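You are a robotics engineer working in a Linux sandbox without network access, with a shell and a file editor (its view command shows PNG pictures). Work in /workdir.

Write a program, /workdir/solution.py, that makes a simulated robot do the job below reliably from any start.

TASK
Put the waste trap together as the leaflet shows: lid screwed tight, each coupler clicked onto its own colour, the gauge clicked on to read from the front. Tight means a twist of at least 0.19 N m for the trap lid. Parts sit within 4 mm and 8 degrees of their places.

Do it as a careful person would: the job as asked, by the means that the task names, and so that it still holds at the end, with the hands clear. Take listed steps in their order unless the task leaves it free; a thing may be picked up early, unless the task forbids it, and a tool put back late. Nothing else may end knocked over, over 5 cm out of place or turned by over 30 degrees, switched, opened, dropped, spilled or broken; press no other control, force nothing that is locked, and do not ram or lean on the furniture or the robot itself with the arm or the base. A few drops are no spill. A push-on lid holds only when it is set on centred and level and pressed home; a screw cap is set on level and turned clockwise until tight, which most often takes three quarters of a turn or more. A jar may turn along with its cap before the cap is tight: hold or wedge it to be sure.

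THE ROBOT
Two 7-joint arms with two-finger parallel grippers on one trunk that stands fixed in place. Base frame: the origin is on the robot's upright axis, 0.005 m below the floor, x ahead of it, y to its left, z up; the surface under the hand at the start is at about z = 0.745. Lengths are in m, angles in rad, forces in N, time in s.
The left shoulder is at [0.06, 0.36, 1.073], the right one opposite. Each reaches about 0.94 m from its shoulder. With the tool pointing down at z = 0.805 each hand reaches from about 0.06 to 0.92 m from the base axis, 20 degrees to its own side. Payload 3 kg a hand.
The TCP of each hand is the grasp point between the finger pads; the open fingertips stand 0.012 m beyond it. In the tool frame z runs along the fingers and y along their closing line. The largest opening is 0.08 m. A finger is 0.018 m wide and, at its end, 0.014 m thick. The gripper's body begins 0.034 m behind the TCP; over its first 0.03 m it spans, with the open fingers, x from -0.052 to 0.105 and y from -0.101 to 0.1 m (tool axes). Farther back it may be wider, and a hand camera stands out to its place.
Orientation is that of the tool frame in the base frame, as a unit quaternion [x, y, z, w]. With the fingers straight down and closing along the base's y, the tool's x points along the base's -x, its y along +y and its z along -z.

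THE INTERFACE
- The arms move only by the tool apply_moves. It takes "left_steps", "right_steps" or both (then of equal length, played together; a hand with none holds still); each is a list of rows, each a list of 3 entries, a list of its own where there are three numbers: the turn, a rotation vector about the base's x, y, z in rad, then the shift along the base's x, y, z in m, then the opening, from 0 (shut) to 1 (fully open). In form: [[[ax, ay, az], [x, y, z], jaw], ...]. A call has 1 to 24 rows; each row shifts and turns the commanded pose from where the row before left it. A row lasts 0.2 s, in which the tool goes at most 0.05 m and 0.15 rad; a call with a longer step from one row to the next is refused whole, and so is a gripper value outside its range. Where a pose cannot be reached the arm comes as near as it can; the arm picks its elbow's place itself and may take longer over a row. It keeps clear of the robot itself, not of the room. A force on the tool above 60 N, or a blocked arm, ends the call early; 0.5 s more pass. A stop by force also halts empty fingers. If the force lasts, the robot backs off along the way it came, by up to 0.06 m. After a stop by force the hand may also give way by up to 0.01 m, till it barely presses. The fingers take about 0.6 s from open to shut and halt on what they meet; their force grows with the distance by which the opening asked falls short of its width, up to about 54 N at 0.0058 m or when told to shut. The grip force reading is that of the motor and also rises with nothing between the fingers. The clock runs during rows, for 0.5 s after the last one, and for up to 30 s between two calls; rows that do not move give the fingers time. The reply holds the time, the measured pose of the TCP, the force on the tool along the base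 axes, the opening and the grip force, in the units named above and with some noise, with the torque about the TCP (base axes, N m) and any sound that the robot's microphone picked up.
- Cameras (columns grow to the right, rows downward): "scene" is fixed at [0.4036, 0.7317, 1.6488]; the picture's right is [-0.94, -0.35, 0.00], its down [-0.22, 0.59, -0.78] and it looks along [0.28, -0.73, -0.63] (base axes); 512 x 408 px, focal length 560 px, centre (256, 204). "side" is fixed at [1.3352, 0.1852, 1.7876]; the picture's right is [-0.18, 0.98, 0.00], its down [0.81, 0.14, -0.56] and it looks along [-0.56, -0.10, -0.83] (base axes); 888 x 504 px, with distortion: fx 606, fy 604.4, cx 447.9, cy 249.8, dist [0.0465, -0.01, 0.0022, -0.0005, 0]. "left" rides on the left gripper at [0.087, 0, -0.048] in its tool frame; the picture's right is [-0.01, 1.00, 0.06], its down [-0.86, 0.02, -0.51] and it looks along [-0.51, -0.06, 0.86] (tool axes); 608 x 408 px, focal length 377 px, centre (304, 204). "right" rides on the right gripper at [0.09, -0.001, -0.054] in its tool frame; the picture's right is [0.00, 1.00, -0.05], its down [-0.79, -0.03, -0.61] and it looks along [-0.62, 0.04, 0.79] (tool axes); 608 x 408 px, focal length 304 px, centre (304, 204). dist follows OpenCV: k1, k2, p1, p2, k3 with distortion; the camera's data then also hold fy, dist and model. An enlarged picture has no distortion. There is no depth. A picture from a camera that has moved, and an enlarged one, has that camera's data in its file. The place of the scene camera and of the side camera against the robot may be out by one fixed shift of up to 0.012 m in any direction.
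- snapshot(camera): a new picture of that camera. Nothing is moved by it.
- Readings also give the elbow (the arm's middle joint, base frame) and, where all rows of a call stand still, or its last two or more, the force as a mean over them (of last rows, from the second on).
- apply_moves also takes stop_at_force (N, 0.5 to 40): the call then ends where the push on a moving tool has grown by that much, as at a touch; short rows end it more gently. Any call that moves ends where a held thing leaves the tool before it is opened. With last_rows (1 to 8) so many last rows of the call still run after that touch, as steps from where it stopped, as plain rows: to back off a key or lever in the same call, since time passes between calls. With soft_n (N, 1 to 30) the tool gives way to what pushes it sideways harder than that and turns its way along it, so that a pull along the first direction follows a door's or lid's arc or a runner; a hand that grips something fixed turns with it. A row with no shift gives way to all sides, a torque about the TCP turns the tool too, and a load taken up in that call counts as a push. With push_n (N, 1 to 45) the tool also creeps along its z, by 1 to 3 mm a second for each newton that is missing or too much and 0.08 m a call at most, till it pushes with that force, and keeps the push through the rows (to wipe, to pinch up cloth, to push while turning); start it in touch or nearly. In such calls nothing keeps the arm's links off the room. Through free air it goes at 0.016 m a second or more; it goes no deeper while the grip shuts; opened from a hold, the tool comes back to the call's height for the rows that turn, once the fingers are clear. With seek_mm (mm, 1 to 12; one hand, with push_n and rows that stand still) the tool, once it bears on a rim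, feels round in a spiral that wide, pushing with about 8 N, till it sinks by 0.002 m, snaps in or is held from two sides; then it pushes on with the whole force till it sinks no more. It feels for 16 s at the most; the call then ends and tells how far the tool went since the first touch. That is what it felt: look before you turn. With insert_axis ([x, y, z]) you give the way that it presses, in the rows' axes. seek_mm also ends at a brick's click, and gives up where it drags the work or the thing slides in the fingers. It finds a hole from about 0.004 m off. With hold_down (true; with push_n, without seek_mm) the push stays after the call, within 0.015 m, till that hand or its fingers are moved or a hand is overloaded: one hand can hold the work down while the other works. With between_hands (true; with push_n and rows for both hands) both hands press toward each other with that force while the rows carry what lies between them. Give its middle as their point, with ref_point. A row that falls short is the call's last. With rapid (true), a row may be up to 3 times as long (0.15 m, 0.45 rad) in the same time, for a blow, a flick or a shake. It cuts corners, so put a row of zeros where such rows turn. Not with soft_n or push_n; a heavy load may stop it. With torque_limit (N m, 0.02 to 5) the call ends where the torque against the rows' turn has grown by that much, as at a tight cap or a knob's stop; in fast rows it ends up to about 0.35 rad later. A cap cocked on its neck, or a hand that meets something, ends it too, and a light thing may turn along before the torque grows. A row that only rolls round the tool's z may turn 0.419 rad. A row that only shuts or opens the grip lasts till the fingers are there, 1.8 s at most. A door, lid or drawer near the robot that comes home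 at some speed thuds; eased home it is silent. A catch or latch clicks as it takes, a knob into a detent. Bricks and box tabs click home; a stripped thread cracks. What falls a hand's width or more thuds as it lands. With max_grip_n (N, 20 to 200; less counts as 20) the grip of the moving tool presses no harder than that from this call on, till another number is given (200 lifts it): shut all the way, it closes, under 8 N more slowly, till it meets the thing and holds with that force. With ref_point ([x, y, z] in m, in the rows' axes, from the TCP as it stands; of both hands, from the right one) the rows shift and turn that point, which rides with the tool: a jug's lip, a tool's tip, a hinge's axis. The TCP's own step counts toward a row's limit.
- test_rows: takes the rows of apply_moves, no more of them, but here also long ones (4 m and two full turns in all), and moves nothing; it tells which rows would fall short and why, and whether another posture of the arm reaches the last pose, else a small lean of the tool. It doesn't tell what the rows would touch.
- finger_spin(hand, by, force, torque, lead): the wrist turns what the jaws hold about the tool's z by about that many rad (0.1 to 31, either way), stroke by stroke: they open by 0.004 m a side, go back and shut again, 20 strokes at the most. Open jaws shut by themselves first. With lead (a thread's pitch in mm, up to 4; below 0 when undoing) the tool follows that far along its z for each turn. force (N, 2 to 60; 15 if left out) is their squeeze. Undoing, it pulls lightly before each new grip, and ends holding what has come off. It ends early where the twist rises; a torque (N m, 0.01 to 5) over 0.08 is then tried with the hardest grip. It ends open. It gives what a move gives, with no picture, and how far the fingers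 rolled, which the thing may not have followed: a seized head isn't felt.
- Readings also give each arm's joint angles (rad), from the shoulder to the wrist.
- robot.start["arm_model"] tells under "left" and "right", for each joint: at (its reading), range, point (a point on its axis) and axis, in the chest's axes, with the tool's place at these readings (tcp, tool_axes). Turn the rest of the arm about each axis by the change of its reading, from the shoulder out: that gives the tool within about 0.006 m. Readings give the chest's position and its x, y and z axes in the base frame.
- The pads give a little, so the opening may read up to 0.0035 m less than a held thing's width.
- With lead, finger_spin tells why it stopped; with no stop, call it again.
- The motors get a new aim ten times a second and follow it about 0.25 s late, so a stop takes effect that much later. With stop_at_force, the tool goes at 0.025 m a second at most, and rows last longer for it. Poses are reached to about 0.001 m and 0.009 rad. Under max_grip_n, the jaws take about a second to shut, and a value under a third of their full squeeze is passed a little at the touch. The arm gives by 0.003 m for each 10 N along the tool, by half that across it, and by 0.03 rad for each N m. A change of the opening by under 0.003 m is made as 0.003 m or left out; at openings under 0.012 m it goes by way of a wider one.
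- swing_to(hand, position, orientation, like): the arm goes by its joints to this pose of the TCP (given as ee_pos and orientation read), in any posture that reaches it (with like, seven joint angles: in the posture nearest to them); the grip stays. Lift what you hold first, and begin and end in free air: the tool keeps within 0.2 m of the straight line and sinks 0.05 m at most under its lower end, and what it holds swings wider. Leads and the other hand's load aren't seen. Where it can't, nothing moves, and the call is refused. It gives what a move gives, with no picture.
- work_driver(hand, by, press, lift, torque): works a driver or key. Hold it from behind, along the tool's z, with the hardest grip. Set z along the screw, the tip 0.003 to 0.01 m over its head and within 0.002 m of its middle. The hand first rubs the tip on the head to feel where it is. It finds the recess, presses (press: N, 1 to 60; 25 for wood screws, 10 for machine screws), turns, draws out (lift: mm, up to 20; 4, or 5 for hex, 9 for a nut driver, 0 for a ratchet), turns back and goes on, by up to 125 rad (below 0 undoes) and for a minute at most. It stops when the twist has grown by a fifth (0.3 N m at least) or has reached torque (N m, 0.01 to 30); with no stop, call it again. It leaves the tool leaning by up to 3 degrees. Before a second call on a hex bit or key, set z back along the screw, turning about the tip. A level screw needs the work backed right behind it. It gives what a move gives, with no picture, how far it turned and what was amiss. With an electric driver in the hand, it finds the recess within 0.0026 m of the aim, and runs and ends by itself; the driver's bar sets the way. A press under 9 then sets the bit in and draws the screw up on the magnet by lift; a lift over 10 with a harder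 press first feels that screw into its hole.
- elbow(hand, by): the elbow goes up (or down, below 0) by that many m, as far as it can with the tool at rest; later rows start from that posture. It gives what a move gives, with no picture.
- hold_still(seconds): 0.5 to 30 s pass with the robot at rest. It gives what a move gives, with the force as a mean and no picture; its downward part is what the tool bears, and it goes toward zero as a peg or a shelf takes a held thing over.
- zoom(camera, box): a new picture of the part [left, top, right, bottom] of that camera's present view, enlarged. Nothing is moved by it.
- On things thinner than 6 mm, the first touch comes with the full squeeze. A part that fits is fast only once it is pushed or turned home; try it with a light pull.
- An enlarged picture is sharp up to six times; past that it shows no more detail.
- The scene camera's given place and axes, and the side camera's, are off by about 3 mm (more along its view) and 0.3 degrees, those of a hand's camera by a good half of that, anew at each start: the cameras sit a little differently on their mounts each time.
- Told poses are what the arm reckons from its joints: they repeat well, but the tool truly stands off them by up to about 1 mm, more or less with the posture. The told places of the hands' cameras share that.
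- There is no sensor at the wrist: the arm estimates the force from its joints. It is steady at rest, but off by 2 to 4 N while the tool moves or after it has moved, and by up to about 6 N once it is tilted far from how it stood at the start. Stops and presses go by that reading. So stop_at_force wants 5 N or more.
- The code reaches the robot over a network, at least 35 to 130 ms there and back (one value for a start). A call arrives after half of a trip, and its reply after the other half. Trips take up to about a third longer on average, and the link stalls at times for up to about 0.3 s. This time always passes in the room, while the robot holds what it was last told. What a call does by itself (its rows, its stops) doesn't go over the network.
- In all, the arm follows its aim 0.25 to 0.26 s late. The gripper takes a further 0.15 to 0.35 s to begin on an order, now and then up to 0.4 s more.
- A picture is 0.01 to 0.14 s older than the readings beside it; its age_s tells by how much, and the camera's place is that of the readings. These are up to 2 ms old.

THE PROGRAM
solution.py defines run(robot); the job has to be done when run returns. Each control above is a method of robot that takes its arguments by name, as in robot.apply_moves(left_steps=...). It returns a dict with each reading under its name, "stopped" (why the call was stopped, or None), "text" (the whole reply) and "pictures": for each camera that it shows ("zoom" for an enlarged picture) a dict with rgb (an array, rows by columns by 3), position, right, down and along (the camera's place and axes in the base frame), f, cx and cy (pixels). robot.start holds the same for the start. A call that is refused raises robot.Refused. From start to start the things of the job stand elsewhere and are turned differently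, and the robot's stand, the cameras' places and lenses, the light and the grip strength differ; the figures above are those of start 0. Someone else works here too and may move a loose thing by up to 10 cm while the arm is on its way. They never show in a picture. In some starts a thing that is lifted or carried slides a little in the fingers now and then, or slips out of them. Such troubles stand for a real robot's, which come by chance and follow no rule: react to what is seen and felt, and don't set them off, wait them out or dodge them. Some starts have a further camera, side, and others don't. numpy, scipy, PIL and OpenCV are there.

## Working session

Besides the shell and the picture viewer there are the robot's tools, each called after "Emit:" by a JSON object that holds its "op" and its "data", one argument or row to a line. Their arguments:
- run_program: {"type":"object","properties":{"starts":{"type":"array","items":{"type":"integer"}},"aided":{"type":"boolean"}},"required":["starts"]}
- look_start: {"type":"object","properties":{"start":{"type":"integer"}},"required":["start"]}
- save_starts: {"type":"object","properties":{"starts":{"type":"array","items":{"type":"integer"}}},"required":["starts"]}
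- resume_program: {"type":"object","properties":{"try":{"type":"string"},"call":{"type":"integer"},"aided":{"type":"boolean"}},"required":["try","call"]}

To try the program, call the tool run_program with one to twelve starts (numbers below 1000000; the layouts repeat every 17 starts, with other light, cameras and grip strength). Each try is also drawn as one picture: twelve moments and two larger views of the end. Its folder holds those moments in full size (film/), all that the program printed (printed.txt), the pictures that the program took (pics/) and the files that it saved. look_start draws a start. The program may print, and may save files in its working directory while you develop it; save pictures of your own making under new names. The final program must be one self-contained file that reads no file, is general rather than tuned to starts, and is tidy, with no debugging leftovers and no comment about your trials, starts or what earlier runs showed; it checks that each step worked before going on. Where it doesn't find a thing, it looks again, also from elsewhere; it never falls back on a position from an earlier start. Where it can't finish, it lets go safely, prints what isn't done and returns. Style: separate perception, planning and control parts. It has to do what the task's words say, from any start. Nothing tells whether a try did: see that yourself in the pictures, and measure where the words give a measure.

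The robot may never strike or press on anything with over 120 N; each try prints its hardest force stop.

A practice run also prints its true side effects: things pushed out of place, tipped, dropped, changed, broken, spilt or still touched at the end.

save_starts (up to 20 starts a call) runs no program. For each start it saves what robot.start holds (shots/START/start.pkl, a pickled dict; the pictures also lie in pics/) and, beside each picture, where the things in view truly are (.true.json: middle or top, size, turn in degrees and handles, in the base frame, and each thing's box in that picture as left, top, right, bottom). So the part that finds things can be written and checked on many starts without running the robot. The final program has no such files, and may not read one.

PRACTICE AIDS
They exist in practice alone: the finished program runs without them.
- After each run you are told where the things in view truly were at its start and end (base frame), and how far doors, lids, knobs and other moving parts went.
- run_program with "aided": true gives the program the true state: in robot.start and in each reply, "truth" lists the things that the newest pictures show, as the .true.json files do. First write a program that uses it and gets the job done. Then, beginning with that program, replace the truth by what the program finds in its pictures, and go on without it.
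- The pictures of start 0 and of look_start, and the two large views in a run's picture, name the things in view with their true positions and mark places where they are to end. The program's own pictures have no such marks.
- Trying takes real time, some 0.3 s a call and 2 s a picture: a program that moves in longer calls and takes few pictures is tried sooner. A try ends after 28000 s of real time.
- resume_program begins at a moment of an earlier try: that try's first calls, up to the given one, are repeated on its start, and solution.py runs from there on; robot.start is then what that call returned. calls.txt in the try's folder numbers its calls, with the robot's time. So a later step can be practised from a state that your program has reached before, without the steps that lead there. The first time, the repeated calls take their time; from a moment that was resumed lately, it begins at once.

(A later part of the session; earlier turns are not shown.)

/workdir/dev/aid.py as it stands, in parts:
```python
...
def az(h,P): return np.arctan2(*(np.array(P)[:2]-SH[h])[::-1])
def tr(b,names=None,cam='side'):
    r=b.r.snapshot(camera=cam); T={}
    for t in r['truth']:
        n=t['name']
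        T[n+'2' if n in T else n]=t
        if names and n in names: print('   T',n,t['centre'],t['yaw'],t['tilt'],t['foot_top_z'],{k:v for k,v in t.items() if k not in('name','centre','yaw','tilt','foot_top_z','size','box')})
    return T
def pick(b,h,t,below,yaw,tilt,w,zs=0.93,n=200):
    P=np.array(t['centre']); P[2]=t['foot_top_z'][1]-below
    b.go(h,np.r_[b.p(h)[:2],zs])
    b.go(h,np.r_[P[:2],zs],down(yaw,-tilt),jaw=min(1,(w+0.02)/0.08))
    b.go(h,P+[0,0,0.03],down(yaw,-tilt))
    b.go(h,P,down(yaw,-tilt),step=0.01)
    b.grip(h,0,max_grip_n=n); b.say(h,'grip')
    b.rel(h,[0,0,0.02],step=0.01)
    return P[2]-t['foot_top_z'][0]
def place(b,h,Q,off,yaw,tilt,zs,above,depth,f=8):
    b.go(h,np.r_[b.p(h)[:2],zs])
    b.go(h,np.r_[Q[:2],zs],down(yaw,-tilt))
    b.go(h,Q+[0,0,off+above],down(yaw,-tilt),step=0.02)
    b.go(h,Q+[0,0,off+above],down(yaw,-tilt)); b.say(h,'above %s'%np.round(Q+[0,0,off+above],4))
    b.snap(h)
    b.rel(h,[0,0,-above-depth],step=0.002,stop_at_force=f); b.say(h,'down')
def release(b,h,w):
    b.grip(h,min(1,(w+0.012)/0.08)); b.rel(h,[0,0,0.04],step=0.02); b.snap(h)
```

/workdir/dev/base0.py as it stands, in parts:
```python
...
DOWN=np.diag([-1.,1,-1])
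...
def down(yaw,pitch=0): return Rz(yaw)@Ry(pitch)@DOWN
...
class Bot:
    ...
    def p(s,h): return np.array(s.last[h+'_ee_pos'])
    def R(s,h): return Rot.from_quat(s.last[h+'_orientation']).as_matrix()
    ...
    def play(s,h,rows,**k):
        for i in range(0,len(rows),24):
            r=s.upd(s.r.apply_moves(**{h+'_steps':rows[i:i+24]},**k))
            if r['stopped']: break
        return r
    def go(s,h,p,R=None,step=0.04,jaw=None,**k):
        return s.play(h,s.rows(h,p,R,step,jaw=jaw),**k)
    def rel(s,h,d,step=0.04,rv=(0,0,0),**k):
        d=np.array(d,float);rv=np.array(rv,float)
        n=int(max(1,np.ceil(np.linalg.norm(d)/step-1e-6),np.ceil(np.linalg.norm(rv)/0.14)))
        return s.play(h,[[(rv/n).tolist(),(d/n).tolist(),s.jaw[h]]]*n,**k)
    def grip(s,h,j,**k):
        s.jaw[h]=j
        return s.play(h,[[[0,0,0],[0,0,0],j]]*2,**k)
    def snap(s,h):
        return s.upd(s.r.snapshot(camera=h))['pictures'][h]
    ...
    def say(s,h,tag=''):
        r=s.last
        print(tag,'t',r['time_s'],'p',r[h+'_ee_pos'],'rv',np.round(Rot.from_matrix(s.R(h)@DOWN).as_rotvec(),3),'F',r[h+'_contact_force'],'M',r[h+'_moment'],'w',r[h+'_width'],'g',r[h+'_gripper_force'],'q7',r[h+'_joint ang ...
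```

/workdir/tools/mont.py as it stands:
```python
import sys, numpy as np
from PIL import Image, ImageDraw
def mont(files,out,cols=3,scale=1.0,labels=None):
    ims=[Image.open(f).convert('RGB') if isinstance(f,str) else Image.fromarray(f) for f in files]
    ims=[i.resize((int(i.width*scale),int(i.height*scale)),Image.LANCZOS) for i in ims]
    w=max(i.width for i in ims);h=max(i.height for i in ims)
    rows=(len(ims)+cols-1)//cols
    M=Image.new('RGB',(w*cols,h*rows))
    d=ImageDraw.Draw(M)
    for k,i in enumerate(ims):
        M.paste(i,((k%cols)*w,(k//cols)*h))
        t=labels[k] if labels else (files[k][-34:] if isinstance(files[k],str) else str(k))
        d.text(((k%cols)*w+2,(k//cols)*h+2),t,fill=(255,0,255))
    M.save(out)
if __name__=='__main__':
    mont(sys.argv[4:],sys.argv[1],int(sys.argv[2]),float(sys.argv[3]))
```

Emit:
{"op": "resume_program", "data": {
  "try": "004_start15",
  "call": 35,
  "aided": true
}}

```text
start 15: the program ran to its end; ended at 48 s after 16 calls; force stops 0; side effects: none; picture: runs/005_start15/film.png
truly, at the start (base frame, m): waste trap holder middle [0.748, 0.267, 0.772], turned -43.0 degrees; waste jar middle [0.704, 0.597, 0.791], turned -75.0 degrees; float ball middle [0.599, 0.47, 0.761], turned -78.0 degrees; strainer basket middle [0.725, 0.496, 0.766], turned -78.0 degrees; pleated filter middle [0.578, 0.571, 0.764], turned -78.0 degrees; trap lid middle [0.811, 0.057, 0.759], turned -78.0 degrees; hose coupler middle [0.688, 0.041, 0.757], turned -78.0 degrees; hose coupler middle [0.699, -0.014, 0.757], turned -78.0 degrees; vacuum gauge middle [0.816, -0.042, 0.757], turned -78.0 degrees; jar tray middle [0.652, 0.534, 0.743], turned -78.0 degrees; fittings tray middle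 [0.762, -0.001, 0.743], turned -78.0 degrees
truly, at the end (base frame, m): waste trap holder middle [0.748, 0.267, 0.772], turned -43.0 degrees; waste jar middle [0.726, 0.288, 0.799], turned -43.0 degrees; float ball middle [0.726, 0.287, 0.779], turned -97.0 degrees; strainer basket middle [0.727, 0.552, 0.766], turned -79.0 degrees; pleated filter middle [0.578, 0.571, 0.764], turned -78.0 degrees; trap lid middle [0.811, 0.057, 0.759], turned -78.0 degrees; hose coupler middle [0.688, 0.041, 0.757], turned -78.0 degrees; hose coupler middle [0.699, -0.014, 0.757], turned -78.0 degrees; vacuum gauge middle [0.816, -0.042, 0.757], turned -78.0 degrees; jar tray middle [0.652, 0.534, 0.743], turned -78.0 degrees; waste trap leaflet middle [1.031, 0.358, 0.87], turned -87.0 degrees
   T strainer basket [0.725, 0.496, 0.766] -78.0 0 [0.741, 0.791] {}
   T strainer basket [0.725, 0.496, 0.766] -78.0 0 [0.741, 0.791] {}
   T strainer basket [0.725, 0.496, 0.766] -78.0 0 [0.741, 0.791] {}
   T strainer basket [0.725, 0.496, 0.766] -78.0 0 [0.741, 0.791] {}
   T strainer basket [0.727, 0.552, 0.766] -79.0 0 [0.741, 0.791] {}
```

```bash
cd /workdir; python3 tools/mont.py tmp/a.png 2 0.8 runs/005_start15/pics/*zoom.png
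```

```text
(no output)
```

View /workdir/tmp/a.png

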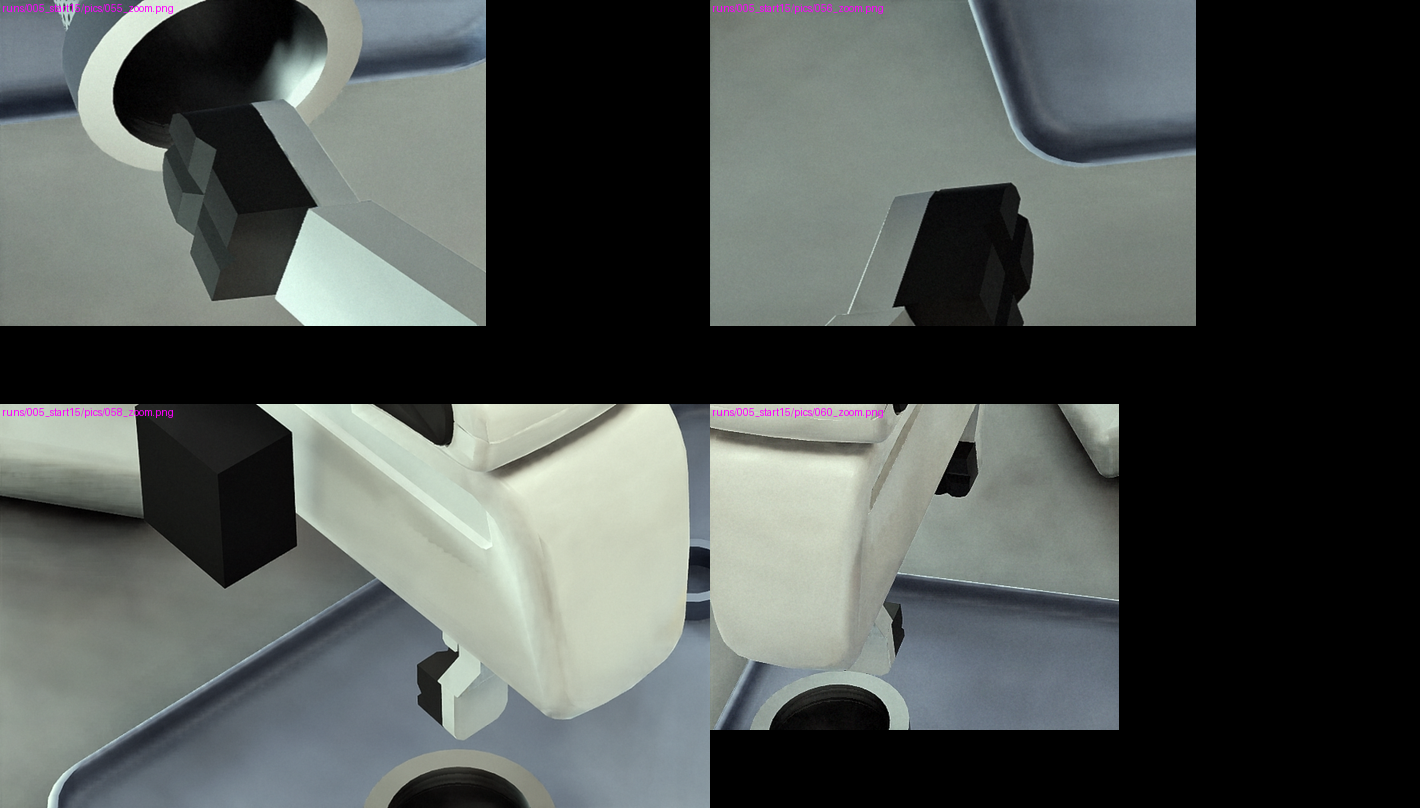

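```bash
cd /workdir; python3 - <<'EOF'
s=open('dev/aid.py').read()
a=s.index('def pick');e=s.index('def place')
s=s[:a]+'''def pick(b,h,name,below,yaw,tilt,w,zs=0.93,n=200):
    b.go(h,np.r_[b.p(h)[:2],zs])
    for k in range(3):
        t=tr(b,cam='side' if k==0 else h)[name]
        P=np.array(t['centre']); P[2]=t['foot_top_z'][1]-below
        if k and np.linalg.norm(P-P0)<0.001: break
        P0=P; y=az(h,P) if yaw is None else yaw
        b.go(h,np.r_[P[:2],zs],down(y,-tilt),jaw=min(1,(w+0.02)/0.08))
        b.go(h,P+[0,0,0.03+max(below,0)],down(y,-tilt))
    b.go(h,P,down(y,-tilt),step=0.01)
    b.grip(h,0,max_grip_n=n); b.say(h,'grip')
    b.rel(h,[0,0,0.02],step=0.01); tr(b,[name],h)
    return P[2]-t['foot_top_z'][0]
'''+s[e:]
open('dev/aid.py','w').write(s)
EOF
sed -i 's/\[\[\[0,0,0\],\[0,0,0\],j\]\]\*2/[[[0,0,0],[0,0,0],j]]/' dev/base0.py
cat dev/base0.py dev/aid.py - > solution.py <<'EOF'
def run(robot):
    b=Bot(robot); h='left'
    T=tr(b)
    J=T['waste jar']; K=np.r_[J['centre'][:2],J['foot_top_z'][1]]
    off=pick(b,h,'strainer basket',-0.003,None,0,0.05,n=30)
    place(b,h,K,off,az(h,K),0,0.93,0.005,0.045)
    release(b,h,0.05); T=tr(b,['waste jar','float ball','strainer basket'],h)
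    K[2]=T['strainer basket']['foot_top_z'][1]
    off=pick(b,h,'pleated filter',-0.003,None,0,0.033,n=20)
    place(b,h,K,off,az(h,K),0,0.93,0.005,0.045,f=5)
    release(b,h,0.033); T=tr(b,['pleated filter','float ball','strainer basket'],h)
    off=pick(b,h,'trap lid',0.017,None,0.12,0.059)
    place(b,h,K,off,az(h,K)+0.8,0.12,0.93,0.005,0.03)
    tr(b,['trap lid','waste jar','waste trap holder']); b.snap(h)
EOF
```

```text
(no output)
```

Emit:
{"op": "resume_program", "data": {
  "try": "004_start15",
  "call": 35,
  "aided": true
}}

```text
start 15: the program ran to its end; ended at 104 s after 60 calls; force stops 0; side effects: trap lid is still touched; picture: runs/006_start15/film.png
truly, at the start (base frame, m): waste trap holder middle [0.748, 0.267, 0.772], turned -43.0 degrees; waste jar middle [0.704, 0.597, 0.791], turned -75.0 degrees; float ball middle [0.599, 0.47, 0.761], turned -78.0 degrees; strainer basket middle [0.725, 0.496, 0.766], turned -78.0 degrees; pleated filter middle [0.578, 0.571, 0.764], turned -78.0 degrees; trap lid middle [0.811, 0.057, 0.759], turned -78.0 degrees; hose coupler middle [0.688, 0.041, 0.757], turned -78.0 degrees; hose coupler middle [0.699, -0.014, 0.757], turned -78.0 degrees; vacuum gauge middle [0.816, -0.042, 0.757], turned -78.0 degrees; jar tray middle [0.652, 0.534, 0.743], turned -78.0 degrees; fittings tray middle [0.762, -0.001, 0.743], turned -78.0 degrees
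truly, at the end (base frame, m): waste trap holder middle [0.748, 0.267, 0.772], turned -43.0 degrees; waste jar middle [0.726, 0.288, 0.799], turned -43.0 degrees; float ball middle [0.726, 0.288, 0.779], turned -97.0 degrees; strainer basket middle [0.727, 0.288, 0.834], turned -103.0 degrees; trap lid middle [0.727, 0.289, 0.866], turned -17.0 degrees; hose coupler middle [0.688, 0.041, 0.757], turned -78.0 degrees; hose coupler middle [0.699, -0.014, 0.757], turned -78.0 degrees; vacuum gauge middle [0.816, -0.042, 0.757], turned -78.0 degrees; jar tray middle [0.652, 0.534, 0.743], turned -78.0 degrees; waste trap leaflet middle [1.031, 0.358, 0.87], turned -87.0 degrees; fittings tray middle [0.762, -0.001, 0.743], turned -78.0 degrees
grip t 50.9 p [0.7265, 0.552, 0.7937] rv [0.    0.    0.283] F [0.7, 0.4, -1.3] M [-0.09, -0.01, -0.05] w 0.0488 g 26.0 q7 -0.042 stop  []
   T strainer basket [0.726, 0.552, 0.786] -79.0 0 [0.761, 0.811] {}
above [0.726 0.288 0.907] t 56.7 p [0.7262, 0.2884, 0.9063] rv [ 0.006  0.    -0.11 ] F [-0.2, 1.5, -1.0] M [-0.25, -0.01, 0.07] w 0.0488 g 26.3 q7 0.026 stop  []
down t 62.8 p [0.7268, 0.2882, 0.8613] rv [ 0.     0.002 -0.11 ] F [-1.5, 0.0, 7.9] M [-0.16, -0.23, 0.0] w 0.0488 g 26.0 q7 0.024 stop  []
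   T waste jar [0.726, 0.288, 0.799] -43.0 0 [0.749, 0.849] {}
   T float ball [0.727, 0.287, 0.779] -97.0 0 [0.763, 0.795] {}
   T strainer basket [0.727, 0.289, 0.834] -102.0 0 [0.809, 0.858] {}
grip t 73.3 p [0.5777, 0.5712, 0.7885] rv [ 0.002 -0.002  0.389] F [-1.6, -0.1, -1.5] M [0.0, -0.37, 0.05] w 0.032 g 18.3 q7 -0.086 stop  []
   T pleated filter [0.578, 0.571, 0.784] -79.0 0 [0.761, 0.806] {}
above [0.726 0.288 0.911] t 79.5 p [0.7263, 0.2884, 0.9104] rv [-0.002  0.008 -0.106] F [0.2, 0.2, -2.1] M [0.05, -0.05, -0.09] w 0.032 g 18.1 q7 0.019 stop  []
down t 84.5 p [0.7269, 0.2884, 0.8707] rv [-0.002  0.008 -0.106] F [-2.8, -0.3, -0.7] M [0.03, -0.52, 0.04] w 0.032 g 18.5 q7 0.023 stop stopped in row 22 (left hand): the force on the tool changed by as much as was asked; the  []
   T float ball [0.726, 0.288, 0.779] -97.0 0 [0.763, 0.795] {}
   T strainer basket [0.727, 0.288, 0.834] -103.0 0 [0.809, 0.858] {}
   T pleated filter [0.726, 0.288, 0.835] -107.0 0 [0.813, 0.857] {}
grip t 94.3 p [0.8106, 0.0574, 0.7596] rv [-0.022 -0.117 -0.379] F [-0.9, -0.2, -1.6] M [-0.01, -0.02, 0.06] w 0.0584 g 65.5 q7 0.047 stop  []
   T trap lid [0.811, 0.057, 0.778] -78.0 0 [0.761, 0.796] {}
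above [0.726 0.288 0.882] t 100.8 p [0.7263, 0.2882, 0.8821] rv [ 0.039 -0.118  0.696] F [0.4, 0.7, -1.5] M [-0.12, -0.12, -0.01] w 0.0584 g 66.5 q7 0.841 stop  []
down t 103.7 p [0.7264, 0.2884, 0.8668] rv [ 0.039 -0.118  0.696] F [0.4, 1.8, -0.1] M [-0.27, -0.13, 0.04] w 0.0584 g 65.8 q7 0.841 stop stopped in row 11 (left hand): the force on the tool changed by as much as was asked; the  []
   T waste trap holder [0.748, 0.267, 0.772] -43.0 0 [0.738, 0.806] {}
   T waste jar [0.726, 0.288, 0.799] -43.0 0 [0.749, 0.849] {}
   T trap lid [0.727, 0.289, 0.866] -17.0 0 [0.848, 0.884] {}
```

```bash
cd /workdir; d=$(ls -d runs/* | tail -1); head -9 $d/printed.txt | cut -c1-230; tail -1 $d/calls.txt; f=($d/pics/*_left.png); echo ${#f[@]}; python3 tools/mont.py tmp/a.png 3 0.7 ${f[@]: -13:2} ${f[@]: -8:2} ${f[@]: -2:2}
```

```text
grip t 50.9 p [0.7265, 0.552, 0.7937] rv [0.    0.    0.283] F [0.7, 0.4, -1.3] M [-0.09, -0.01, -0.05] w 0.0488 g 26.0 q7 -0.042 stop  []
   T strainer basket [0.726, 0.552, 0.786] -79.0 0 [0.761, 0.811] {}
above [0.726 0.288 0.907] t 56.7 p [0.7262, 0.2884, 0.9063] rv [ 0.006  0.    -0.11 ] F [-0.2, 1.5, -1.0] M [-0.25, -0.01, 0.07] w 0.0488 g 26.3 q7 0.026 stop  []
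down t 62.8 p [0.7268, 0.2882, 0.8613] rv [ 0.     0.002 -0.11 ] F [-1.5, 0.0, 7.9] M [-0.16, -0.23, 0.0] w 0.0488 g 26.0 q7 0.024 stop  []
   T waste jar [0.726, 0.288, 0.799] -43.0 0 [0.749, 0.849] {}
   T float ball [0.727, 0.287, 0.779] -97.0 0 [0.763, 0.795] {}
   T strainer basket [0.727, 0.289, 0.834] -102.0 0 [0.809, 0.858] {}
grip t 73.3 p [0.5777, 0.5712, 0.7885] rv [ 0.002 -0.002  0.389] F [-1.6, -0.1, -1.5] M [0.0, -0.37, 0.05] w 0.032 g 18.3 q7 -0.086 stop  []
   T pleated filter [0.578, 0.571, 0.784] -79.0 0 [0.761, 0.806] {}
95 103.8 s snapshot
15
```

View /workdir/tmp/a.png

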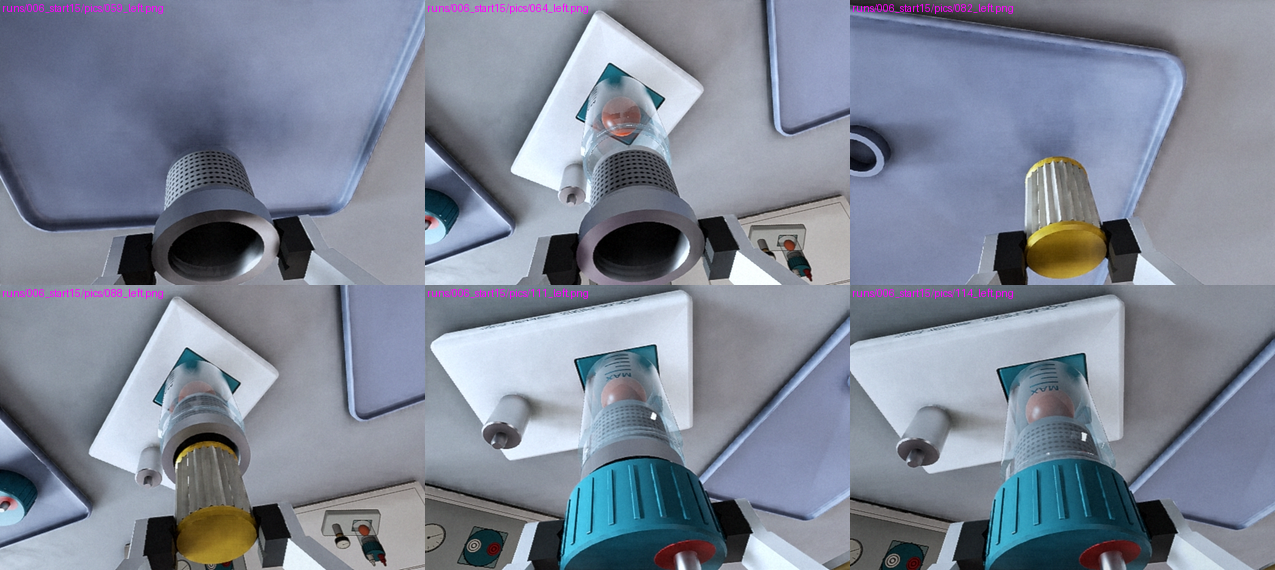

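```bash
cd /workdir; cat dev/base0.py dev/aid.py - > solution.py <<'EOF'
def st(b,h,tag=''):
    T=tr(b,None,h); L=T.get('trap lid'); H=T['waste trap holder']; r=b.last
    print(tag,r[h+'_ee_pos'],round(Rot.from_matrix(b.R(h)@DOWN).as_rotvec()[2],2),'F',r[h+'_contact_force'],'Mz',r[h+'_moment'][2],'lid',L['centre'],L['yaw'],L['tilt'],'H',H['centre'][:2],H['yaw'],(r['stopped'] or '')[:80],[l for l in r['text'].split('\n') if 'sound' in l or 'hear' in l])
def run(robot):
    b=Bot(robot); h='left'; b.jaw[h]=0
    for k in range(4):
        b.rel(h,[0,0,-0.003]); st(b,h,'press')
        for i in range(4):
            r=b.rel(h,[0,0,-0.0002],rv=[0,0,-0.4],torque_limit=0.5); st(b,h)
            if r['stopped']: print(r['text'][-400:]); return
        b.grip(h,0.9); b.rel(h,[0,0,0.003],rv=[0,0,1.6]); b.grip(h,0); st(b,h,'regrip')
EOF
```

```text
(no output)
```

Emit:
{"op": "resume_program", "data": {
  "try": "006_start15",
  "call": 95,
  "aided": true
}}

```text
start 15: the program ran to its end; ended at 150 s after 56 calls; force stops 0; side effects: trap lid is still touched; picture: runs/007_start15/film.png
truly, at the start (base frame, m): waste trap holder middle [0.748, 0.267, 0.772], turned -43.0 degrees; waste jar middle [0.704, 0.597, 0.791], turned -75.0 degrees; float ball middle [0.599, 0.47, 0.761], turned -78.0 degrees; strainer basket middle [0.725, 0.496, 0.766], turned -78.0 degrees; pleated filter middle [0.578, 0.571, 0.764], turned -78.0 degrees; trap lid middle [0.811, 0.057, 0.759], turned -78.0 degrees; hose coupler middle [0.688, 0.041, 0.757], turned -78.0 degrees; hose coupler middle [0.699, -0.014, 0.757], turned -78.0 degrees; vacuum gauge middle [0.816, -0.042, 0.757], turned -78.0 degrees; jar tray middle [0.652, 0.534, 0.743],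 turned -78.0 degrees; fittings tray middle [0.762, -0.001, 0.743], turned -78.0 degrees
truly, at the end (base frame, m): waste trap holder middle [0.748, 0.267, 0.772], turned -43.0 degrees; waste jar middle [0.727, 0.288, 0.799], turned -45.0 degrees; float ball middle [0.728, 0.287, 0.779], turned -98.0 degrees; strainer basket middle [0.727, 0.288, 0.834], turned -104.0 degrees; pleated filter middle [0.727, 0.289, 0.835], turned -108.0 degrees; trap lid middle [0.727, 0.288, 0.858], turned -23.0 degrees; hose coupler middle [0.688, 0.041, 0.757], turned -78.0 degrees; hose coupler middle [0.699, -0.014, 0.757], turned -78.0 degrees; vacuum gauge middle [0.816, -0.042, 0.757], turned -78.0 degrees; jar tray middle [0.652, 0.534, 0.743], turned -78.0 degrees; waste trap leaflet middle [1.031, 0.358, 0.87], turned -87.0 degrees; fittings tray middle [0.762, -0.001, 0.743], turned -78.0 degrees
.2, -2.3] Mz 0.02 lid [0.727, 0.288, 0.863] -85.0 0 H [0.748, 0.267] -43.0  []
 [0.7261, 0.2877, 0.8622] -0.89 F [-1.3, 0.6, -2.9] Mz 0.06 lid [0.727, 0.288, 0.862] -108.0 0 H [0.748, 0.267] -43.0  []
regrip [0.7263, 0.288, 0.8654] 0.7 F [-2.0, 1.6, -0.5] Mz 0.0 lid [0.726, 0.288, 0.86] -109.0 0 H [0.748, 0.267] -43.0  []
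press [0.7265, 0.288, 0.8653] 0.7 F [-3.7, 1.9, 5.0] Mz 0.0 lid [0.726, 0.288, 0.86] -109.0 0 H [0.748, 0.267] -43.0  []
 [0.7268, 0.2879, 0.8652] 0.3 F [-1.0, -0.2, 3.5] Mz -0.06 lid [0.726, 0.288, 0.86] -132.0 0 H [0.748, 0.267] -43.0  []
 [0.7268, 0.2877, 0.865] -0.1 F [-1.5, 0.9, 6.2] Mz 0.0 lid [0.727, 0.288, 0.859] -155.0 0 H [0.748, 0.267] -43.0  []
 [0.7269, 0.2875, 0.8647] -0.5 F [-2.4, -0.5, 6.6] Mz -0.05 lid [0.727, 0.288, 0.859] -178.0 0 H [0.748, 0.267] -43.0  []
 [0.7268, 0.2873, 0.8645] -0.9 F [-4.1, 1.0, 4.3] Mz -0.12 lid [0.727, 0.288, 0.859] 160.0 0 H [0.748, 0.267] -43.0  []
regrip [0.7262, 0.2876, 0.8636] 0.7 F [-2.1, 1.9, -3.1] Mz -0.02 lid [0.727, 0.288, 0.859] 160.0 0 H [0.748, 0.267] -43.0  []
press [0.7263, 0.2876, 0.8636] 0.7 F [-4.0, 2.3, 2.3] Mz -0.01 lid [0.727, 0.288, 0.859] 160.0 0 H [0.748, 0.267] -43.0  []
 [0.7262, 0.2876, 0.8634] 0.3 F [-2.9, 0.6, 2.7] Mz -0.11 lid [0.727, 0.288, 0.859] 137.0 0 H [0.748, 0.267] -43.0  []
 [0.7264, 0.2877, 0.8632] -0.1 F [-2.2, 0.9, 6.4] Mz -0.08 lid [0.727, 0.288, 0.859] 114.0 0 H [0.748, 0.267] -43.0  []
 [0.7264, 0.2879, 0.8629] -0.5 F [-2.5, -0.4, 5.3] Mz -0.09 lid [0.727, 0.288, 0.858] 91.0 0 H [0.748, 0.267] -43.0  []
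 [0.7266, 0.2879, 0.8627] -0.9 F [-1.2, 1.1, 4.1] Mz -0.02 lid [0.727, 0.288, 0.858] 68.0 0 H [0.748, 0.267] -43.0  []
regrip [0.726, 0.2876, 0.8614] 0.7 F [-0.2, 1.1, -1.2] Mz -0.03 lid [0.726, 0.288, 0.858] 68.0 0 H [0.748, 0.267] -43.0  []
press [0.7262, 0.2877, 0.8614] 0.7 F [-1.7, 1.8, 4.0] Mz -0.03 lid [0.726, 0.288, 0.858] 68.0 0 H [0.748, 0.267] -43.0  []
 [0.7264, 0.2877, 0.8612] 0.3 F [-2.2, 0.6, 0.7] Mz -0.24 lid [0.726, 0.288, 0.858] 45.0 0 H [0.748, 0.267] -43.0  []
 [0.7265, 0.2878, 0.861] -0.1 F [-1.7, 0.6, 3.2] Mz -0.03 lid [0.727, 0.288, 0.858] 22.0 0 H [0.748, 0.267] -43.0  []
 [0.7267, 0.2878, 0.8606] -0.5 F [-2.0, 0.6, 2.5] Mz 0.07 lid [0.727, 0.288, 0.858] -1.0 0 H [0.748, 0.267] -43.0  []
 [0.7266, 0.2878, 0.8604] -0.9 F [-1.6, -0.8, 2.9] Mz -0.21 lid [0.727, 0.288, 0.858] -23.0 0 H [0.748, 0.267] -43.0  []
regrip [0.7265, 0.2875, 0.8593] 0.7 F [0.1, 1.7, -3.4] Mz -0.03 lid [0.727, 0.288, 0.858] -23.0 0 H [0.748, 0.267] -43.0  []
```

```bash
cd /workdir; head -4 runs/007_start15/printed.txt; tail -1 runs/007_start15/calls.txt; cat >> dev/aid.py <<'EOF'
def extra(r): return [l[:260] for l in r['text'].split('\n') if not l.startswith(('left_','right_','chest','time_s','left joints','right joints','stopped in','stops so'))]
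def st(b,h,tag=''):
    r=b.last; T=tr(b,None,h); L=T.get('trap lid'); H=T['waste trap holder']
    print(tag,r[h+'_ee_pos'][2],round(Rot.from_matrix(b.R(h)@DOWN).as_rotvec()[2],3),'F',r[h+'_contact_force'],'Mz',r[h+'_moment'][2],'lid',L['centre'][2],L['yaw'],'J',T['waste jar']['yaw'],'H',H['centre'][:2],H['yaw'],(r['stopped'] or '')[:80],extra(r))
EOF
cat dev/base0.py dev/aid.py - > solution.py <<'EOF'
def run(robot):
    b=Bot(robot); h='left'; b.jaw[h]=0
    print([robot.hold_still(seconds=0.5)[h+'_moment'][2] for i in range(5)],[robot.hold_still(seconds=2)[h+'_moment'][2] for i in range(3)])
    b.rel(h,[0,0,-0.003]); st(b,h,'press')
    for i in range(9):
        r=b.rel(h,[0,0,0],rv=[0,0,-0.06],torque_limit=0.8); st(b,h)
EOF
```

```text
press [0.7264, 0.2884, 0.8668] 0.69 F [0.8, 2.3, 4.4] Mz 0.01 lid [0.727, 0.289, 0.866] -17.0 0 H [0.748, 0.267] -43.0  []
 [0.7268, 0.2868, 0.8667] 0.3 F [-1.4, -1.6, 5.2] Mz 0.19 lid [0.727, 0.287, 0.866] -39.0 0 H [0.748, 0.267] -43.0  []
 [0.7265, 0.2872, 0.8667] -0.1 F [-1.2, -1.3, 3.2] Mz 0.0 lid [0.727, 0.287, 0.866] -63.0 0 H [0.748, 0.267] -43.0  []
 [0.7263, 0.2878, 0.8631] -0.5 F [1.7, 1.2, -2.3] Mz 0.02 lid [0.727, 0.288, 0.863] -85.0 0 H [0.748, 0.267] -43.0  []
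151 150.3 s snapshot
```

Emit:
{"op": "resume_program", "data": {
  "try": "007_start15",
  "call": 151,
  "aided": true
}}

```text
start 15: the program ran to its end; ended at 171 s after 28 calls; force stops 0; side effects: trap lid is still touched; picture: runs/008_start15/film.png
truly, at the start (base frame, m): waste trap holder middle [0.748, 0.267, 0.772], turned -43.0 degrees; waste jar middle [0.704, 0.597, 0.791], turned -75.0 degrees; float ball middle [0.599, 0.47, 0.761], turned -78.0 degrees; strainer basket middle [0.725, 0.496, 0.766], turned -78.0 degrees; pleated filter middle [0.578, 0.571, 0.764], turned -78.0 degrees; trap lid middle [0.811, 0.057, 0.759], turned -78.0 degrees; hose coupler middle [0.688, 0.041, 0.757], turned -78.0 degrees; hose coupler middle [0.699, -0.014, 0.757], turned -78.0 degrees; vacuum gauge middle [0.816, -0.042, 0.757], turned -78.0 degrees; jar tray middle [0.652, 0.534, 0.743], turned -78.0 degrees; fittings tray middle [0.762, -0.001, 0.743], turned -78.0 degrees
truly, at the end (base frame, m): waste trap holder middle [0.748, 0.267, 0.772], turned -43.0 degrees; waste jar middle [0.727, 0.288, 0.799], turned -44.0 degrees; float ball middle [0.728, 0.287, 0.779], turned -98.0 degrees; strainer basket middle [0.727, 0.288, 0.834], turned -104.0 degrees; trap lid middle [0.727, 0.288, 0.857], turned -54.0 degrees; hose coupler middle [0.688, 0.041, 0.757], turned -78.0 degrees; hose coupler middle [0.699, -0.014, 0.757], turned -78.0 degrees; vacuum gauge middle [0.816, -0.042, 0.757], turned -78.0 degrees; jar tray middle [0.652, 0.534, 0.743], turned -78.0 degrees; waste trap leaflet middle [1.031, 0.358, 0.87], turned -87.0 degrees; fittings tray middle [0.762, -0.001, 0.743], turned -78.0 degrees
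[-0.03, -0.03, -0.03, -0.03, -0.03] [-0.03, -0.03, -0.04]
press 0.8595 0.701 F [-2.1, 2.4, 2.2] Mz -0.03 lid 0.858 -23.0 J -44.0 H [0.748, 0.267] -43.0  []
 0.8594 0.641 F [-1.6, 2.6, 1.6] Mz -0.19 lid 0.857 -27.0 J -44.0 H [0.748, 0.267] -43.0  []
 0.8594 0.579 F [-0.4, 1.6, 2.4] Mz 0.03 lid 0.857 -30.0 J -44.0 H [0.748, 0.267] -43.0  []
 0.8594 0.52 F [-1.5, 1.1, 3.4] Mz -0.13 lid 0.857 -34.0 J -44.0 H [0.748, 0.267] -43.0  []
 0.8593 0.458 F [-2.1, 0.4, 3.8] Mz 0.01 lid 0.857 -37.0 J -44.0 H [0.748, 0.267] -43.0  []
 0.8593 0.397 F [-2.4, 0.8, 3.5] Mz 0.01 lid 0.857 -41.0 J -44.0 H [0.748, 0.267] -43.0  []
 0.8593 0.342 F [-1.8, 0.8, 3.5] Mz 0.06 lid 0.857 -44.0 J -44.0 H [0.748, 0.267] -43.0  []
 0.8593 0.281 F [-1.2, -0.5, 2.4] Mz -0.14 lid 0.857 -47.0 J -44.0 H [0.748, 0.267] -43.0  []
 0.8592 0.221 F [-2.3, -1.4, 1.8] Mz -0.01 lid 0.857 -51.0 J -44.0 H [0.748, 0.267] -43.0  []
 0.8592 0.158 F [1.1, -1.1, 2.4] Mz -0.01 lid 0.857 -54.0 J -44.0 H [0.748, 0.267] -43.0  []
```

```bash
cd /workdir; cat dev/base0.py dev/aid.py - > solution.py <<'EOF'
def run(robot):
    b=Bot(robot); h='left'; b.jaw[h]=0
    for k in range(4):
        b.rel(h,[0,0,-0.003]); st(b,h,'press')
        r=b.play(h,[[[0,0,-0.067],[0,0,-0.00003],0]]*24,torque_limit=0.3); st(b,h)
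        if r['stopped']: break
        b.grip(h,0.9); st(b,h,'open'); b.rel(h,[0,0,0.003],rv=[0,0,1.6]); b.grip(h,0)
    for i in range(4):
        r=b.rel(h,[0,0,0],rv=[0,0,-0.04]); st(b,h)
    b.grip(h,0.9); st(b,h,'open')
EOF
```

```text
(no output)
```

Emit:
{"op": "resume_program", "data": {
  "try": "007_start15",
  "call": 151,
  "aided": true
}}

```text
start 15: the program ran to its end; ended at 198 s after 38 calls; force stops 0; side effects: the hand isn't clear of trap jar; picture: runs/009_start15/film.png
truly, at the start (base frame, m): waste trap holder middle [0.748, 0.267, 0.772], turned -43.0 degrees; waste jar middle [0.704, 0.597, 0.791], turned -75.0 degrees; float ball middle [0.599, 0.47, 0.761], turned -78.0 degrees; strainer basket middle [0.725, 0.496, 0.766], turned -78.0 degrees; pleated filter middle [0.578, 0.571, 0.764], turned -78.0 degrees; trap lid middle [0.811, 0.057, 0.759], turned -78.0 degrees; hose coupler middle [0.688, 0.041, 0.757], turned -78.0 degrees; hose coupler middle [0.699, -0.014, 0.757], turned -78.0 degrees; vacuum gauge middle [0.816, -0.042, 0.757], turned -78.0 degrees; jar tray middle [0.652, 0.534, 0.743], turned -78.0 degrees; fittings tray middle [0.762, -0.001, 0.743], turned -78.0 degrees
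truly, at the end (base frame, m): waste trap holder middle [0.745, 0.264, 0.772], turned -53.0 degrees; waste jar middle [0.727, 0.288, 0.799], turned -55.0 degrees; float ball middle [0.727, 0.287, 0.779], turned -108.0 degrees; strainer basket middle [0.728, 0.288, 0.834], turned -115.0 degrees; trap lid middle [0.727, 0.288, 0.855], turned -36.0 degrees; hose coupler middle [0.688, 0.041, 0.757], turned -78.0 degrees; hose coupler middle [0.699, -0.014, 0.757], turned -78.0 degrees; vacuum gauge middle [0.816, -0.042, 0.757], turned -78.0 degrees; jar tray middle [0.652, 0.534, 0.743], turned -78.0 degrees; waste trap leaflet middle [1.031, 0.358, 0.87], turned -87.0 degrees; fittings tray middle [0.762, -0.001, 0.743], turned -78.0 degrees
press 0.8592 0.701 F [-2.0, 2.2, 2.1] Mz -0.02 lid 0.858 -23.0 J -44.0 H [0.748, 0.267] -43.0  []
 0.8584 -0.91 F [0.7, 0.6, 1.7] Mz 0.02 lid 0.857 -116.0 J -45.0 H [0.748, 0.267] -43.0  []
open 0.8584 -0.91 F [1.6, 0.6, -2.7] Mz 0.01 lid 0.857 -116.0 J -45.0 H [0.748, 0.267] -43.0  []
press 0.8591 0.69 F [-2.6, 0.0, 3.4] Mz 0.08 lid 0.857 -116.0 J -45.0 H [0.748, 0.267] -43.0  []
 0.8582 -0.916 F [-1.2, -0.7, 1.5] Mz -0.05 lid 0.856 152.0 J -45.0 H [0.748, 0.267] -43.0  []
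open 0.8554 -0.916 F [0.1, -0.8, -2.5] Mz -0.07 lid 0.856 152.0 J -45.0 H [0.748, 0.267] -43.0  []
press 0.8581 0.681 F [-3.7, -0.4, 3.3] Mz 0.09 lid 0.856 152.0 J -45.0 H [0.748, 0.267] -43.0  []
 0.8575 -0.923 F [-0.3, -2.4, 0.4] Mz -0.02 lid 0.855 60.0 J -45.0 H [0.748, 0.267] -43.0  []
open 0.8574 -0.923 F [-0.2, -1.0, -3.4] Mz -0.03 lid 0.855 60.0 J -45.0 H [0.748, 0.267] -43.0  []
press 0.8574 0.673 F [-2.7, 0.0, 3.9] Mz 0.05 lid 0.855 60.0 J -45.0 H [0.748, 0.267] -43.0  []
 0.8567 -0.865 F [-1.4, -0.1, -0.6] Mz 0.3 lid 0.855 -28.0 J -46.0 H [0.747, 0.267] -46.0 stopped in row 24 (left hand): the torque grew by the amount asked; the commande []
 0.8567 -0.898 F [0.2, 0.7, -1.4] Mz 0.05 lid 0.855 -30.0 J -48.0 H [0.747, 0.267] -46.0  []
 0.8567 -0.93 F [-0.1, 0.2, -0.8] Mz 0.4 lid 0.855 -32.0 J -50.0 H [0.746, 0.266] -48.0  []
 0.8567 -0.974 F [2.0, 2.6, -0.2] Mz 0.28 lid 0.855 -34.0 J -53.0 H [0.746, 0.265] -51.0  []
 0.8567 -1.011 F [2.2, 1.5, -1.5] Mz 0.27 lid 0.855 -36.0 J -55.0 H [0.745, 0.264] -53.0  []
open 0.8567 -1.023 F [0.9, 0.7, -1.5] Mz -0.05 lid 0.855 -36.0 J -55.0 H [0.745, 0.264] -53.0  []
```

```bash
cd /workdir; tail -14 runs/009_start15/calls.txt | tr '\n' ';'; cat dev/base0.py dev/aid.py - > solution.py <<'EOF'
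def run(robot):
    b=Bot(robot); h='left'; b.jaw[h]=0
    b.rel(h,[0,0,-0.009]); st(b,h,'press')
    for i in range(12):
        r=b.rel(h,[0,0,0],rv=[0,0,-0.04]); st(b,h)
    b.grip(h,0.9); st(b,h,'open')
EOF
```

```text
176 188.5 s apply_moves;177 188.6 s snapshot;178 194.0 s apply_moves;179 194.1 s snapshot;180 194.8 s apply_moves;181 194.9 s snapshot;182 195.6 s apply_moves;183 195.7 s snapshot;184 196.4 s apply_moves;185 196.5 s snapshot;186 197.2 s apply_moves;187 197.3 s snapshot;188 198.4 s apply_moves;189 198.5 s snapshot;
```

Emit:
{"op": "resume_program", "data": {
  "try": "009_start15",
  "call": 179,
  "aided": true
}}

```text
start 15: the program ran to its end; ended at 206 s after 28 calls; force stops 0; side effects: the hand isn't clear of trap jar; picture: runs/010_start15/film.png
truly, at the start (base frame, m): waste trap holder middle [0.748, 0.267, 0.772], turned -43.0 degrees; waste jar middle [0.704, 0.597, 0.791], turned -75.0 degrees; float ball middle [0.599, 0.47, 0.761], turned -78.0 degrees; strainer basket middle [0.725, 0.496, 0.766], turned -78.0 degrees; pleated filter middle [0.578, 0.571, 0.764], turned -78.0 degrees; trap lid middle [0.811, 0.057, 0.759], turned -78.0 degrees; hose coupler middle [0.688, 0.041, 0.757], turned -78.0 degrees; hose coupler middle [0.699, -0.014, 0.757], turned -78.0 degrees; vacuum gauge middle [0.816, -0.042, 0.757], turned -78.0 degrees; jar tray middle [0.652, 0.534, 0.743], turned -78.0 degrees; fittings tray middle [0.762, -0.001, 0.743], turned -78.0 degrees
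truly, at the end (base frame, m): waste trap holder middle [0.74, 0.259, 0.772], turned -69.0 degrees; waste jar middle [0.729, 0.287, 0.799], turned -71.0 degrees; float ball middle [0.73, 0.286, 0.779], turned -124.0 degrees; strainer basket middle [0.729, 0.286, 0.834], turned -130.0 degrees; trap lid middle [0.729, 0.287, 0.855], turned -52.0 degrees; hose coupler middle [0.688, 0.041, 0.757], turned -78.0 degrees; hose coupler middle [0.699, -0.014, 0.757], turned -78.0 degrees; vacuum gauge middle [0.816, -0.042, 0.757], turned -78.0 degrees; jar tray middle [0.652, 0.534, 0.743], turned -78.0 degrees; waste trap leaflet middle [1.031, 0.358, 0.87], turned -87.0 degrees; fittings tray middle [0.762, -0.001, 0.743], turned -78.0 degrees
press 0.8566 -0.865 F [-7.0, 0.7, 15.0] Mz 0.29 lid 0.854 -28.0 J -46.0 H [0.747, 0.267] -46.0  []
 0.8565 -0.885 F [-5.9, 1.4, 14.8] Mz 0.41 lid 0.854 -29.0 J -48.0 H [0.747, 0.267] -46.0  []
 0.8565 -0.907 F [-7.4, 1.2, 15.1] Mz 1.01 lid 0.854 -30.0 J -49.0 H [0.747, 0.267] -46.0  []
 0.8566 -0.939 F [-5.1, 1.1, 13.5] Mz 1.22 lid 0.854 -32.0 J -50.0 H [0.747, 0.267] -48.0  []
 0.8565 -0.977 F [-4.5, 2.1, 14.0] Mz 1.41 lid 0.854 -34.0 J -53.0 H [0.747, 0.267] -50.0  []
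 0.8564 -1.018 F [-3.7, 2.6, 13.7] Mz 1.33 lid 0.854 -36.0 J -55.0 H [0.747, 0.266] -53.0  []
 0.8564 -1.067 F [-1.1, 1.5, 13.9] Mz 1.17 lid 0.854 -39.0 J -58.0 H [0.746, 0.264] -55.0  []
 0.8564 -1.104 F [-0.5, 1.3, 13.5] Mz 1.06 lid 0.854 -41.0 J -60.0 H [0.745, 0.263] -58.0  []
 0.8564 -1.154 F [-0.1, 0.1, 13.3] Mz 0.8 lid 0.854 -44.0 J -62.0 H [0.744, 0.262] -60.0  []
 0.8563 -1.19 F [0.9, -0.7, 13.4] Mz 1.12 lid 0.854 -46.0 J -64.0 H [0.743, 0.261] -62.0  []
 0.8563 -1.229 F [0.4, -1.7, 14.4] Mz 0.97 lid 0.854 -48.0 J -66.0 H [0.742, 0.26] -64.0  []
 0.8562 -1.27 F [0.6, -1.7, 14.5] Mz 1.11 lid 0.854 -50.0 J -69.0 H [0.741, 0.26] -67.0  []
 0.8564 -1.309 F [1.0, -1.5, 13.1] Mz 1.08 lid 0.854 -52.0 J -71.0 H [0.74, 0.259] -69.0  []
open 0.8564 -1.306 F [-0.4, 1.7, -2.0] Mz -0.02 lid 0.855 -52.0 J -71.0 H [0.74, 0.259] -69.0  []
```

```bash
cd /workdir; cat dev/base0.py dev/aid.py - > solution.py <<'EOF'
def sh(b,h,tag=''):
    r=b.last; print(tag,r[h+'_ee_pos'],r[h+'_contact_force'],r[h+'_width'],(r['stopped'] or '')[:20],extra(r))
def push(b,h,name):
    for i in range(7):
        r=b.rel(h,[0,0,-0.002],step=0.001); sh(b,h)
        if extra(r): break
    b.snap(h); tr(b,[name],h)
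def run(robot):
    b=Bot(robot); h='left'; b.say=lambda h,tag='': sh(b,h,tag[:5])
    b.grip(h,0.9); b.rel(h,[0,0,0.07]); T=tr(b,None,h); L=T['trap lid']; y=np.radians(L['yaw']); e=np.array([np.cos(y),np.sin(y),0])
    K=np.r_[L['centre'][:2],L['foot_top_z'][1]]-0.016*e
    off=pick(b,h,'hose coupler',0.014,None,0,0.016)
    place(b,h,K,off,y+np.pi/2,0,0.93,0.004,0.012); push(b,h,'hose coupler')
    release(b,h,0.016); H=T['waste trap holder']; y=np.radians(H['yaw']); e=np.array([np.cos(y),np.sin(y),0])
    K=np.r_[H['centre'][:2],H['foot_top_z'][1]]+0.0485*e
    off=pick(b,h,'vacuum gauge',0.008,-0.49,0.42,0.042)
    place(b,h,K,off,-0.49+y+np.radians(78),0.42,0.93,0.004,0.012); push(b,h,'vacuum gauge')
    release(b,h,0.042); tr(b,['vacuum gauge','waste trap holder'],h)
EOF
```

```text
(no output)
```

Emit:
{"op": "resume_program", "data": {
  "try": "009_start15",
  "call": 179,
  "aided": true
}}

```text
start 15: the program ran to its end; ended at 247 s after 57 calls; force stops 0; side effects: the hand isn't clear of trap lid; picture: runs/011_start15/film.png
truly, at the start (base frame, m): waste trap holder middle [0.748, 0.267, 0.772], turned -43.0 degrees; waste jar middle [0.704, 0.597, 0.791], turned -75.0 degrees; float ball middle [0.599, 0.47, 0.761], turned -78.0 degrees; strainer basket middle [0.725, 0.496, 0.766], turned -78.0 degrees; pleated filter middle [0.578, 0.571, 0.764], turned -78.0 degrees; trap lid middle [0.811, 0.057, 0.759], turned -78.0 degrees; hose coupler middle [0.688, 0.041, 0.757], turned -78.0 degrees; hose coupler middle [0.699, -0.014, 0.757], turned -78.0 degrees; vacuum gauge middle [0.816, -0.042, 0.757], turned -78.0 degrees; jar tray middle [0.652, 0.534, 0.743], turned -78.0 degrees; fittings tray middle [0.762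, -0.001, 0.743], turned -78.0 degrees
truly, at the end (base frame, m): waste trap holder middle [0.747, 0.267, 0.772], turned -46.0 degrees; waste jar middle [0.726, 0.288, 0.799], turned -46.0 degrees; float ball middle [0.727, 0.287, 0.779], turned -100.0 degrees; strainer basket middle [0.726, 0.289, 0.834], turned -106.0 degrees; trap lid middle [0.726, 0.288, 0.855], turned -28.0 degrees; hose coupler middle [0.712, 0.295, 0.879], turned 11.0 degrees; hose coupler middle [0.699, -0.014, 0.757], turned -78.0 degrees; vacuum gauge middle [0.9, 0.315, 0.755], turned -58.0 degrees; fittings tray middle [0.762, -0.001, 0.743], turned -78.0 degrees; waste trap leaflet middle [1.031, 0.358, 0.87], turned -87.0 degrees; jar tray middle [0.652, 0.534, 0.743], turned -78.0 degrees; orange plug middle [0.971, -0.112, 0.744], turned 95.0 degrees; green plug middle [0.949, -0.132, 0.744], turned -74.0 degrees; red plug middle [0.928, -0.153, 0.744], turned -64.0 degrees; yellow plug middle [0.906, -0.174, 0.744], turned 96.0 degrees
grip [0.6877, 0.0405, 0.7569] [1.1, 1.7, -0.8] 0.0146  []
   T hose coupler [0.687, 0.041, 0.776] -78.0 0 [0.761, 0.792] {}
   T hose coupler [0.699, -0.014, 0.757] -78.0 0 [0.741, 0.772] {}
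above [0.7119, 0.2961, 0.8931] [0.2, 0.9, -1.9] 0.0146  []
down [0.7125, 0.2958, 0.8802] [-3.2, 1.3, 2.7] 0.0146  []
 [0.7126, 0.2955, 0.8801] [-3.2, 1.6, 5.9] 0.0146  []
 [0.7127, 0.2956, 0.8801] [-3.5, 0.2, 8.7] 0.0146  []
 [0.7129, 0.2956, 0.88] [-4.6, 0.3, 12.4] 0.0146  []
 [0.7131, 0.2958, 0.8802] [-5.9, 0.3, 16.2] 0.0146  []
 [0.7135, 0.2958, 0.8801] [-7.2, 0.5, 19.8] 0.0146  []
 [0.7134, 0.2958, 0.8791] [-8.5, 1.8, 22.9] 0.0146  ['heard: snap']
   T hose coupler [0.713, 0.296, 0.879] 11.0 0 [0.863, 0.894] {}
   T hose coupler [0.699, -0.014, 0.757] -78.0 0 [0.741, 0.772] {}
grip [0.8158, -0.0421, 0.7645] [-0.5, -0.2, -1.8] 0.0424  []
   T vacuum gauge [0.817, -0.042, 0.776] -79.0 0 [0.761, 0.792] {}
above [0.7817, 0.231, 0.8372] [5.5, -0.9, 11.0] 0.0422  []
down [0.782, 0.2312, 0.8368] [0.8, 0.1, -1.9] 0.0422 stopped in row 5 (le []
 [0.7821, 0.2315, 0.8367] [0.6, -0.4, 0.3] 0.0422  []
 [0.7826, 0.2315, 0.8365] [-0.1, -0.7, 3.5] 0.0422  []
 [0.7828, 0.2313, 0.8361] [0.0, -0.5, 6.0] 0.0422  []
 [0.7833, 0.2311, 0.8359] [-0.6, -1.1, 10.3] 0.0422  []
 [0.7833, 0.231, 0.8358] [-0.6, -1.0, 11.9] 0.0422  []
 [0.7838, 0.2304, 0.8356] [-0.7, -0.9, 15.8] 0.0422  []
 [0.7844, 0.2298, 0.8356] [0.2, -0.7, 19.0] 0.0422  []
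   T vacuum gauge [0.785, 0.23, 0.828] -47.0 3 [0.811, 0.844] {}
   T waste trap holder [0.747, 0.267, 0.772] -46.0 0 [0.738, 0.806] {}
   T vacuum gauge [0.9, 0.315, 0.755] -58.0 52 [0.723, 0.788] {}
```

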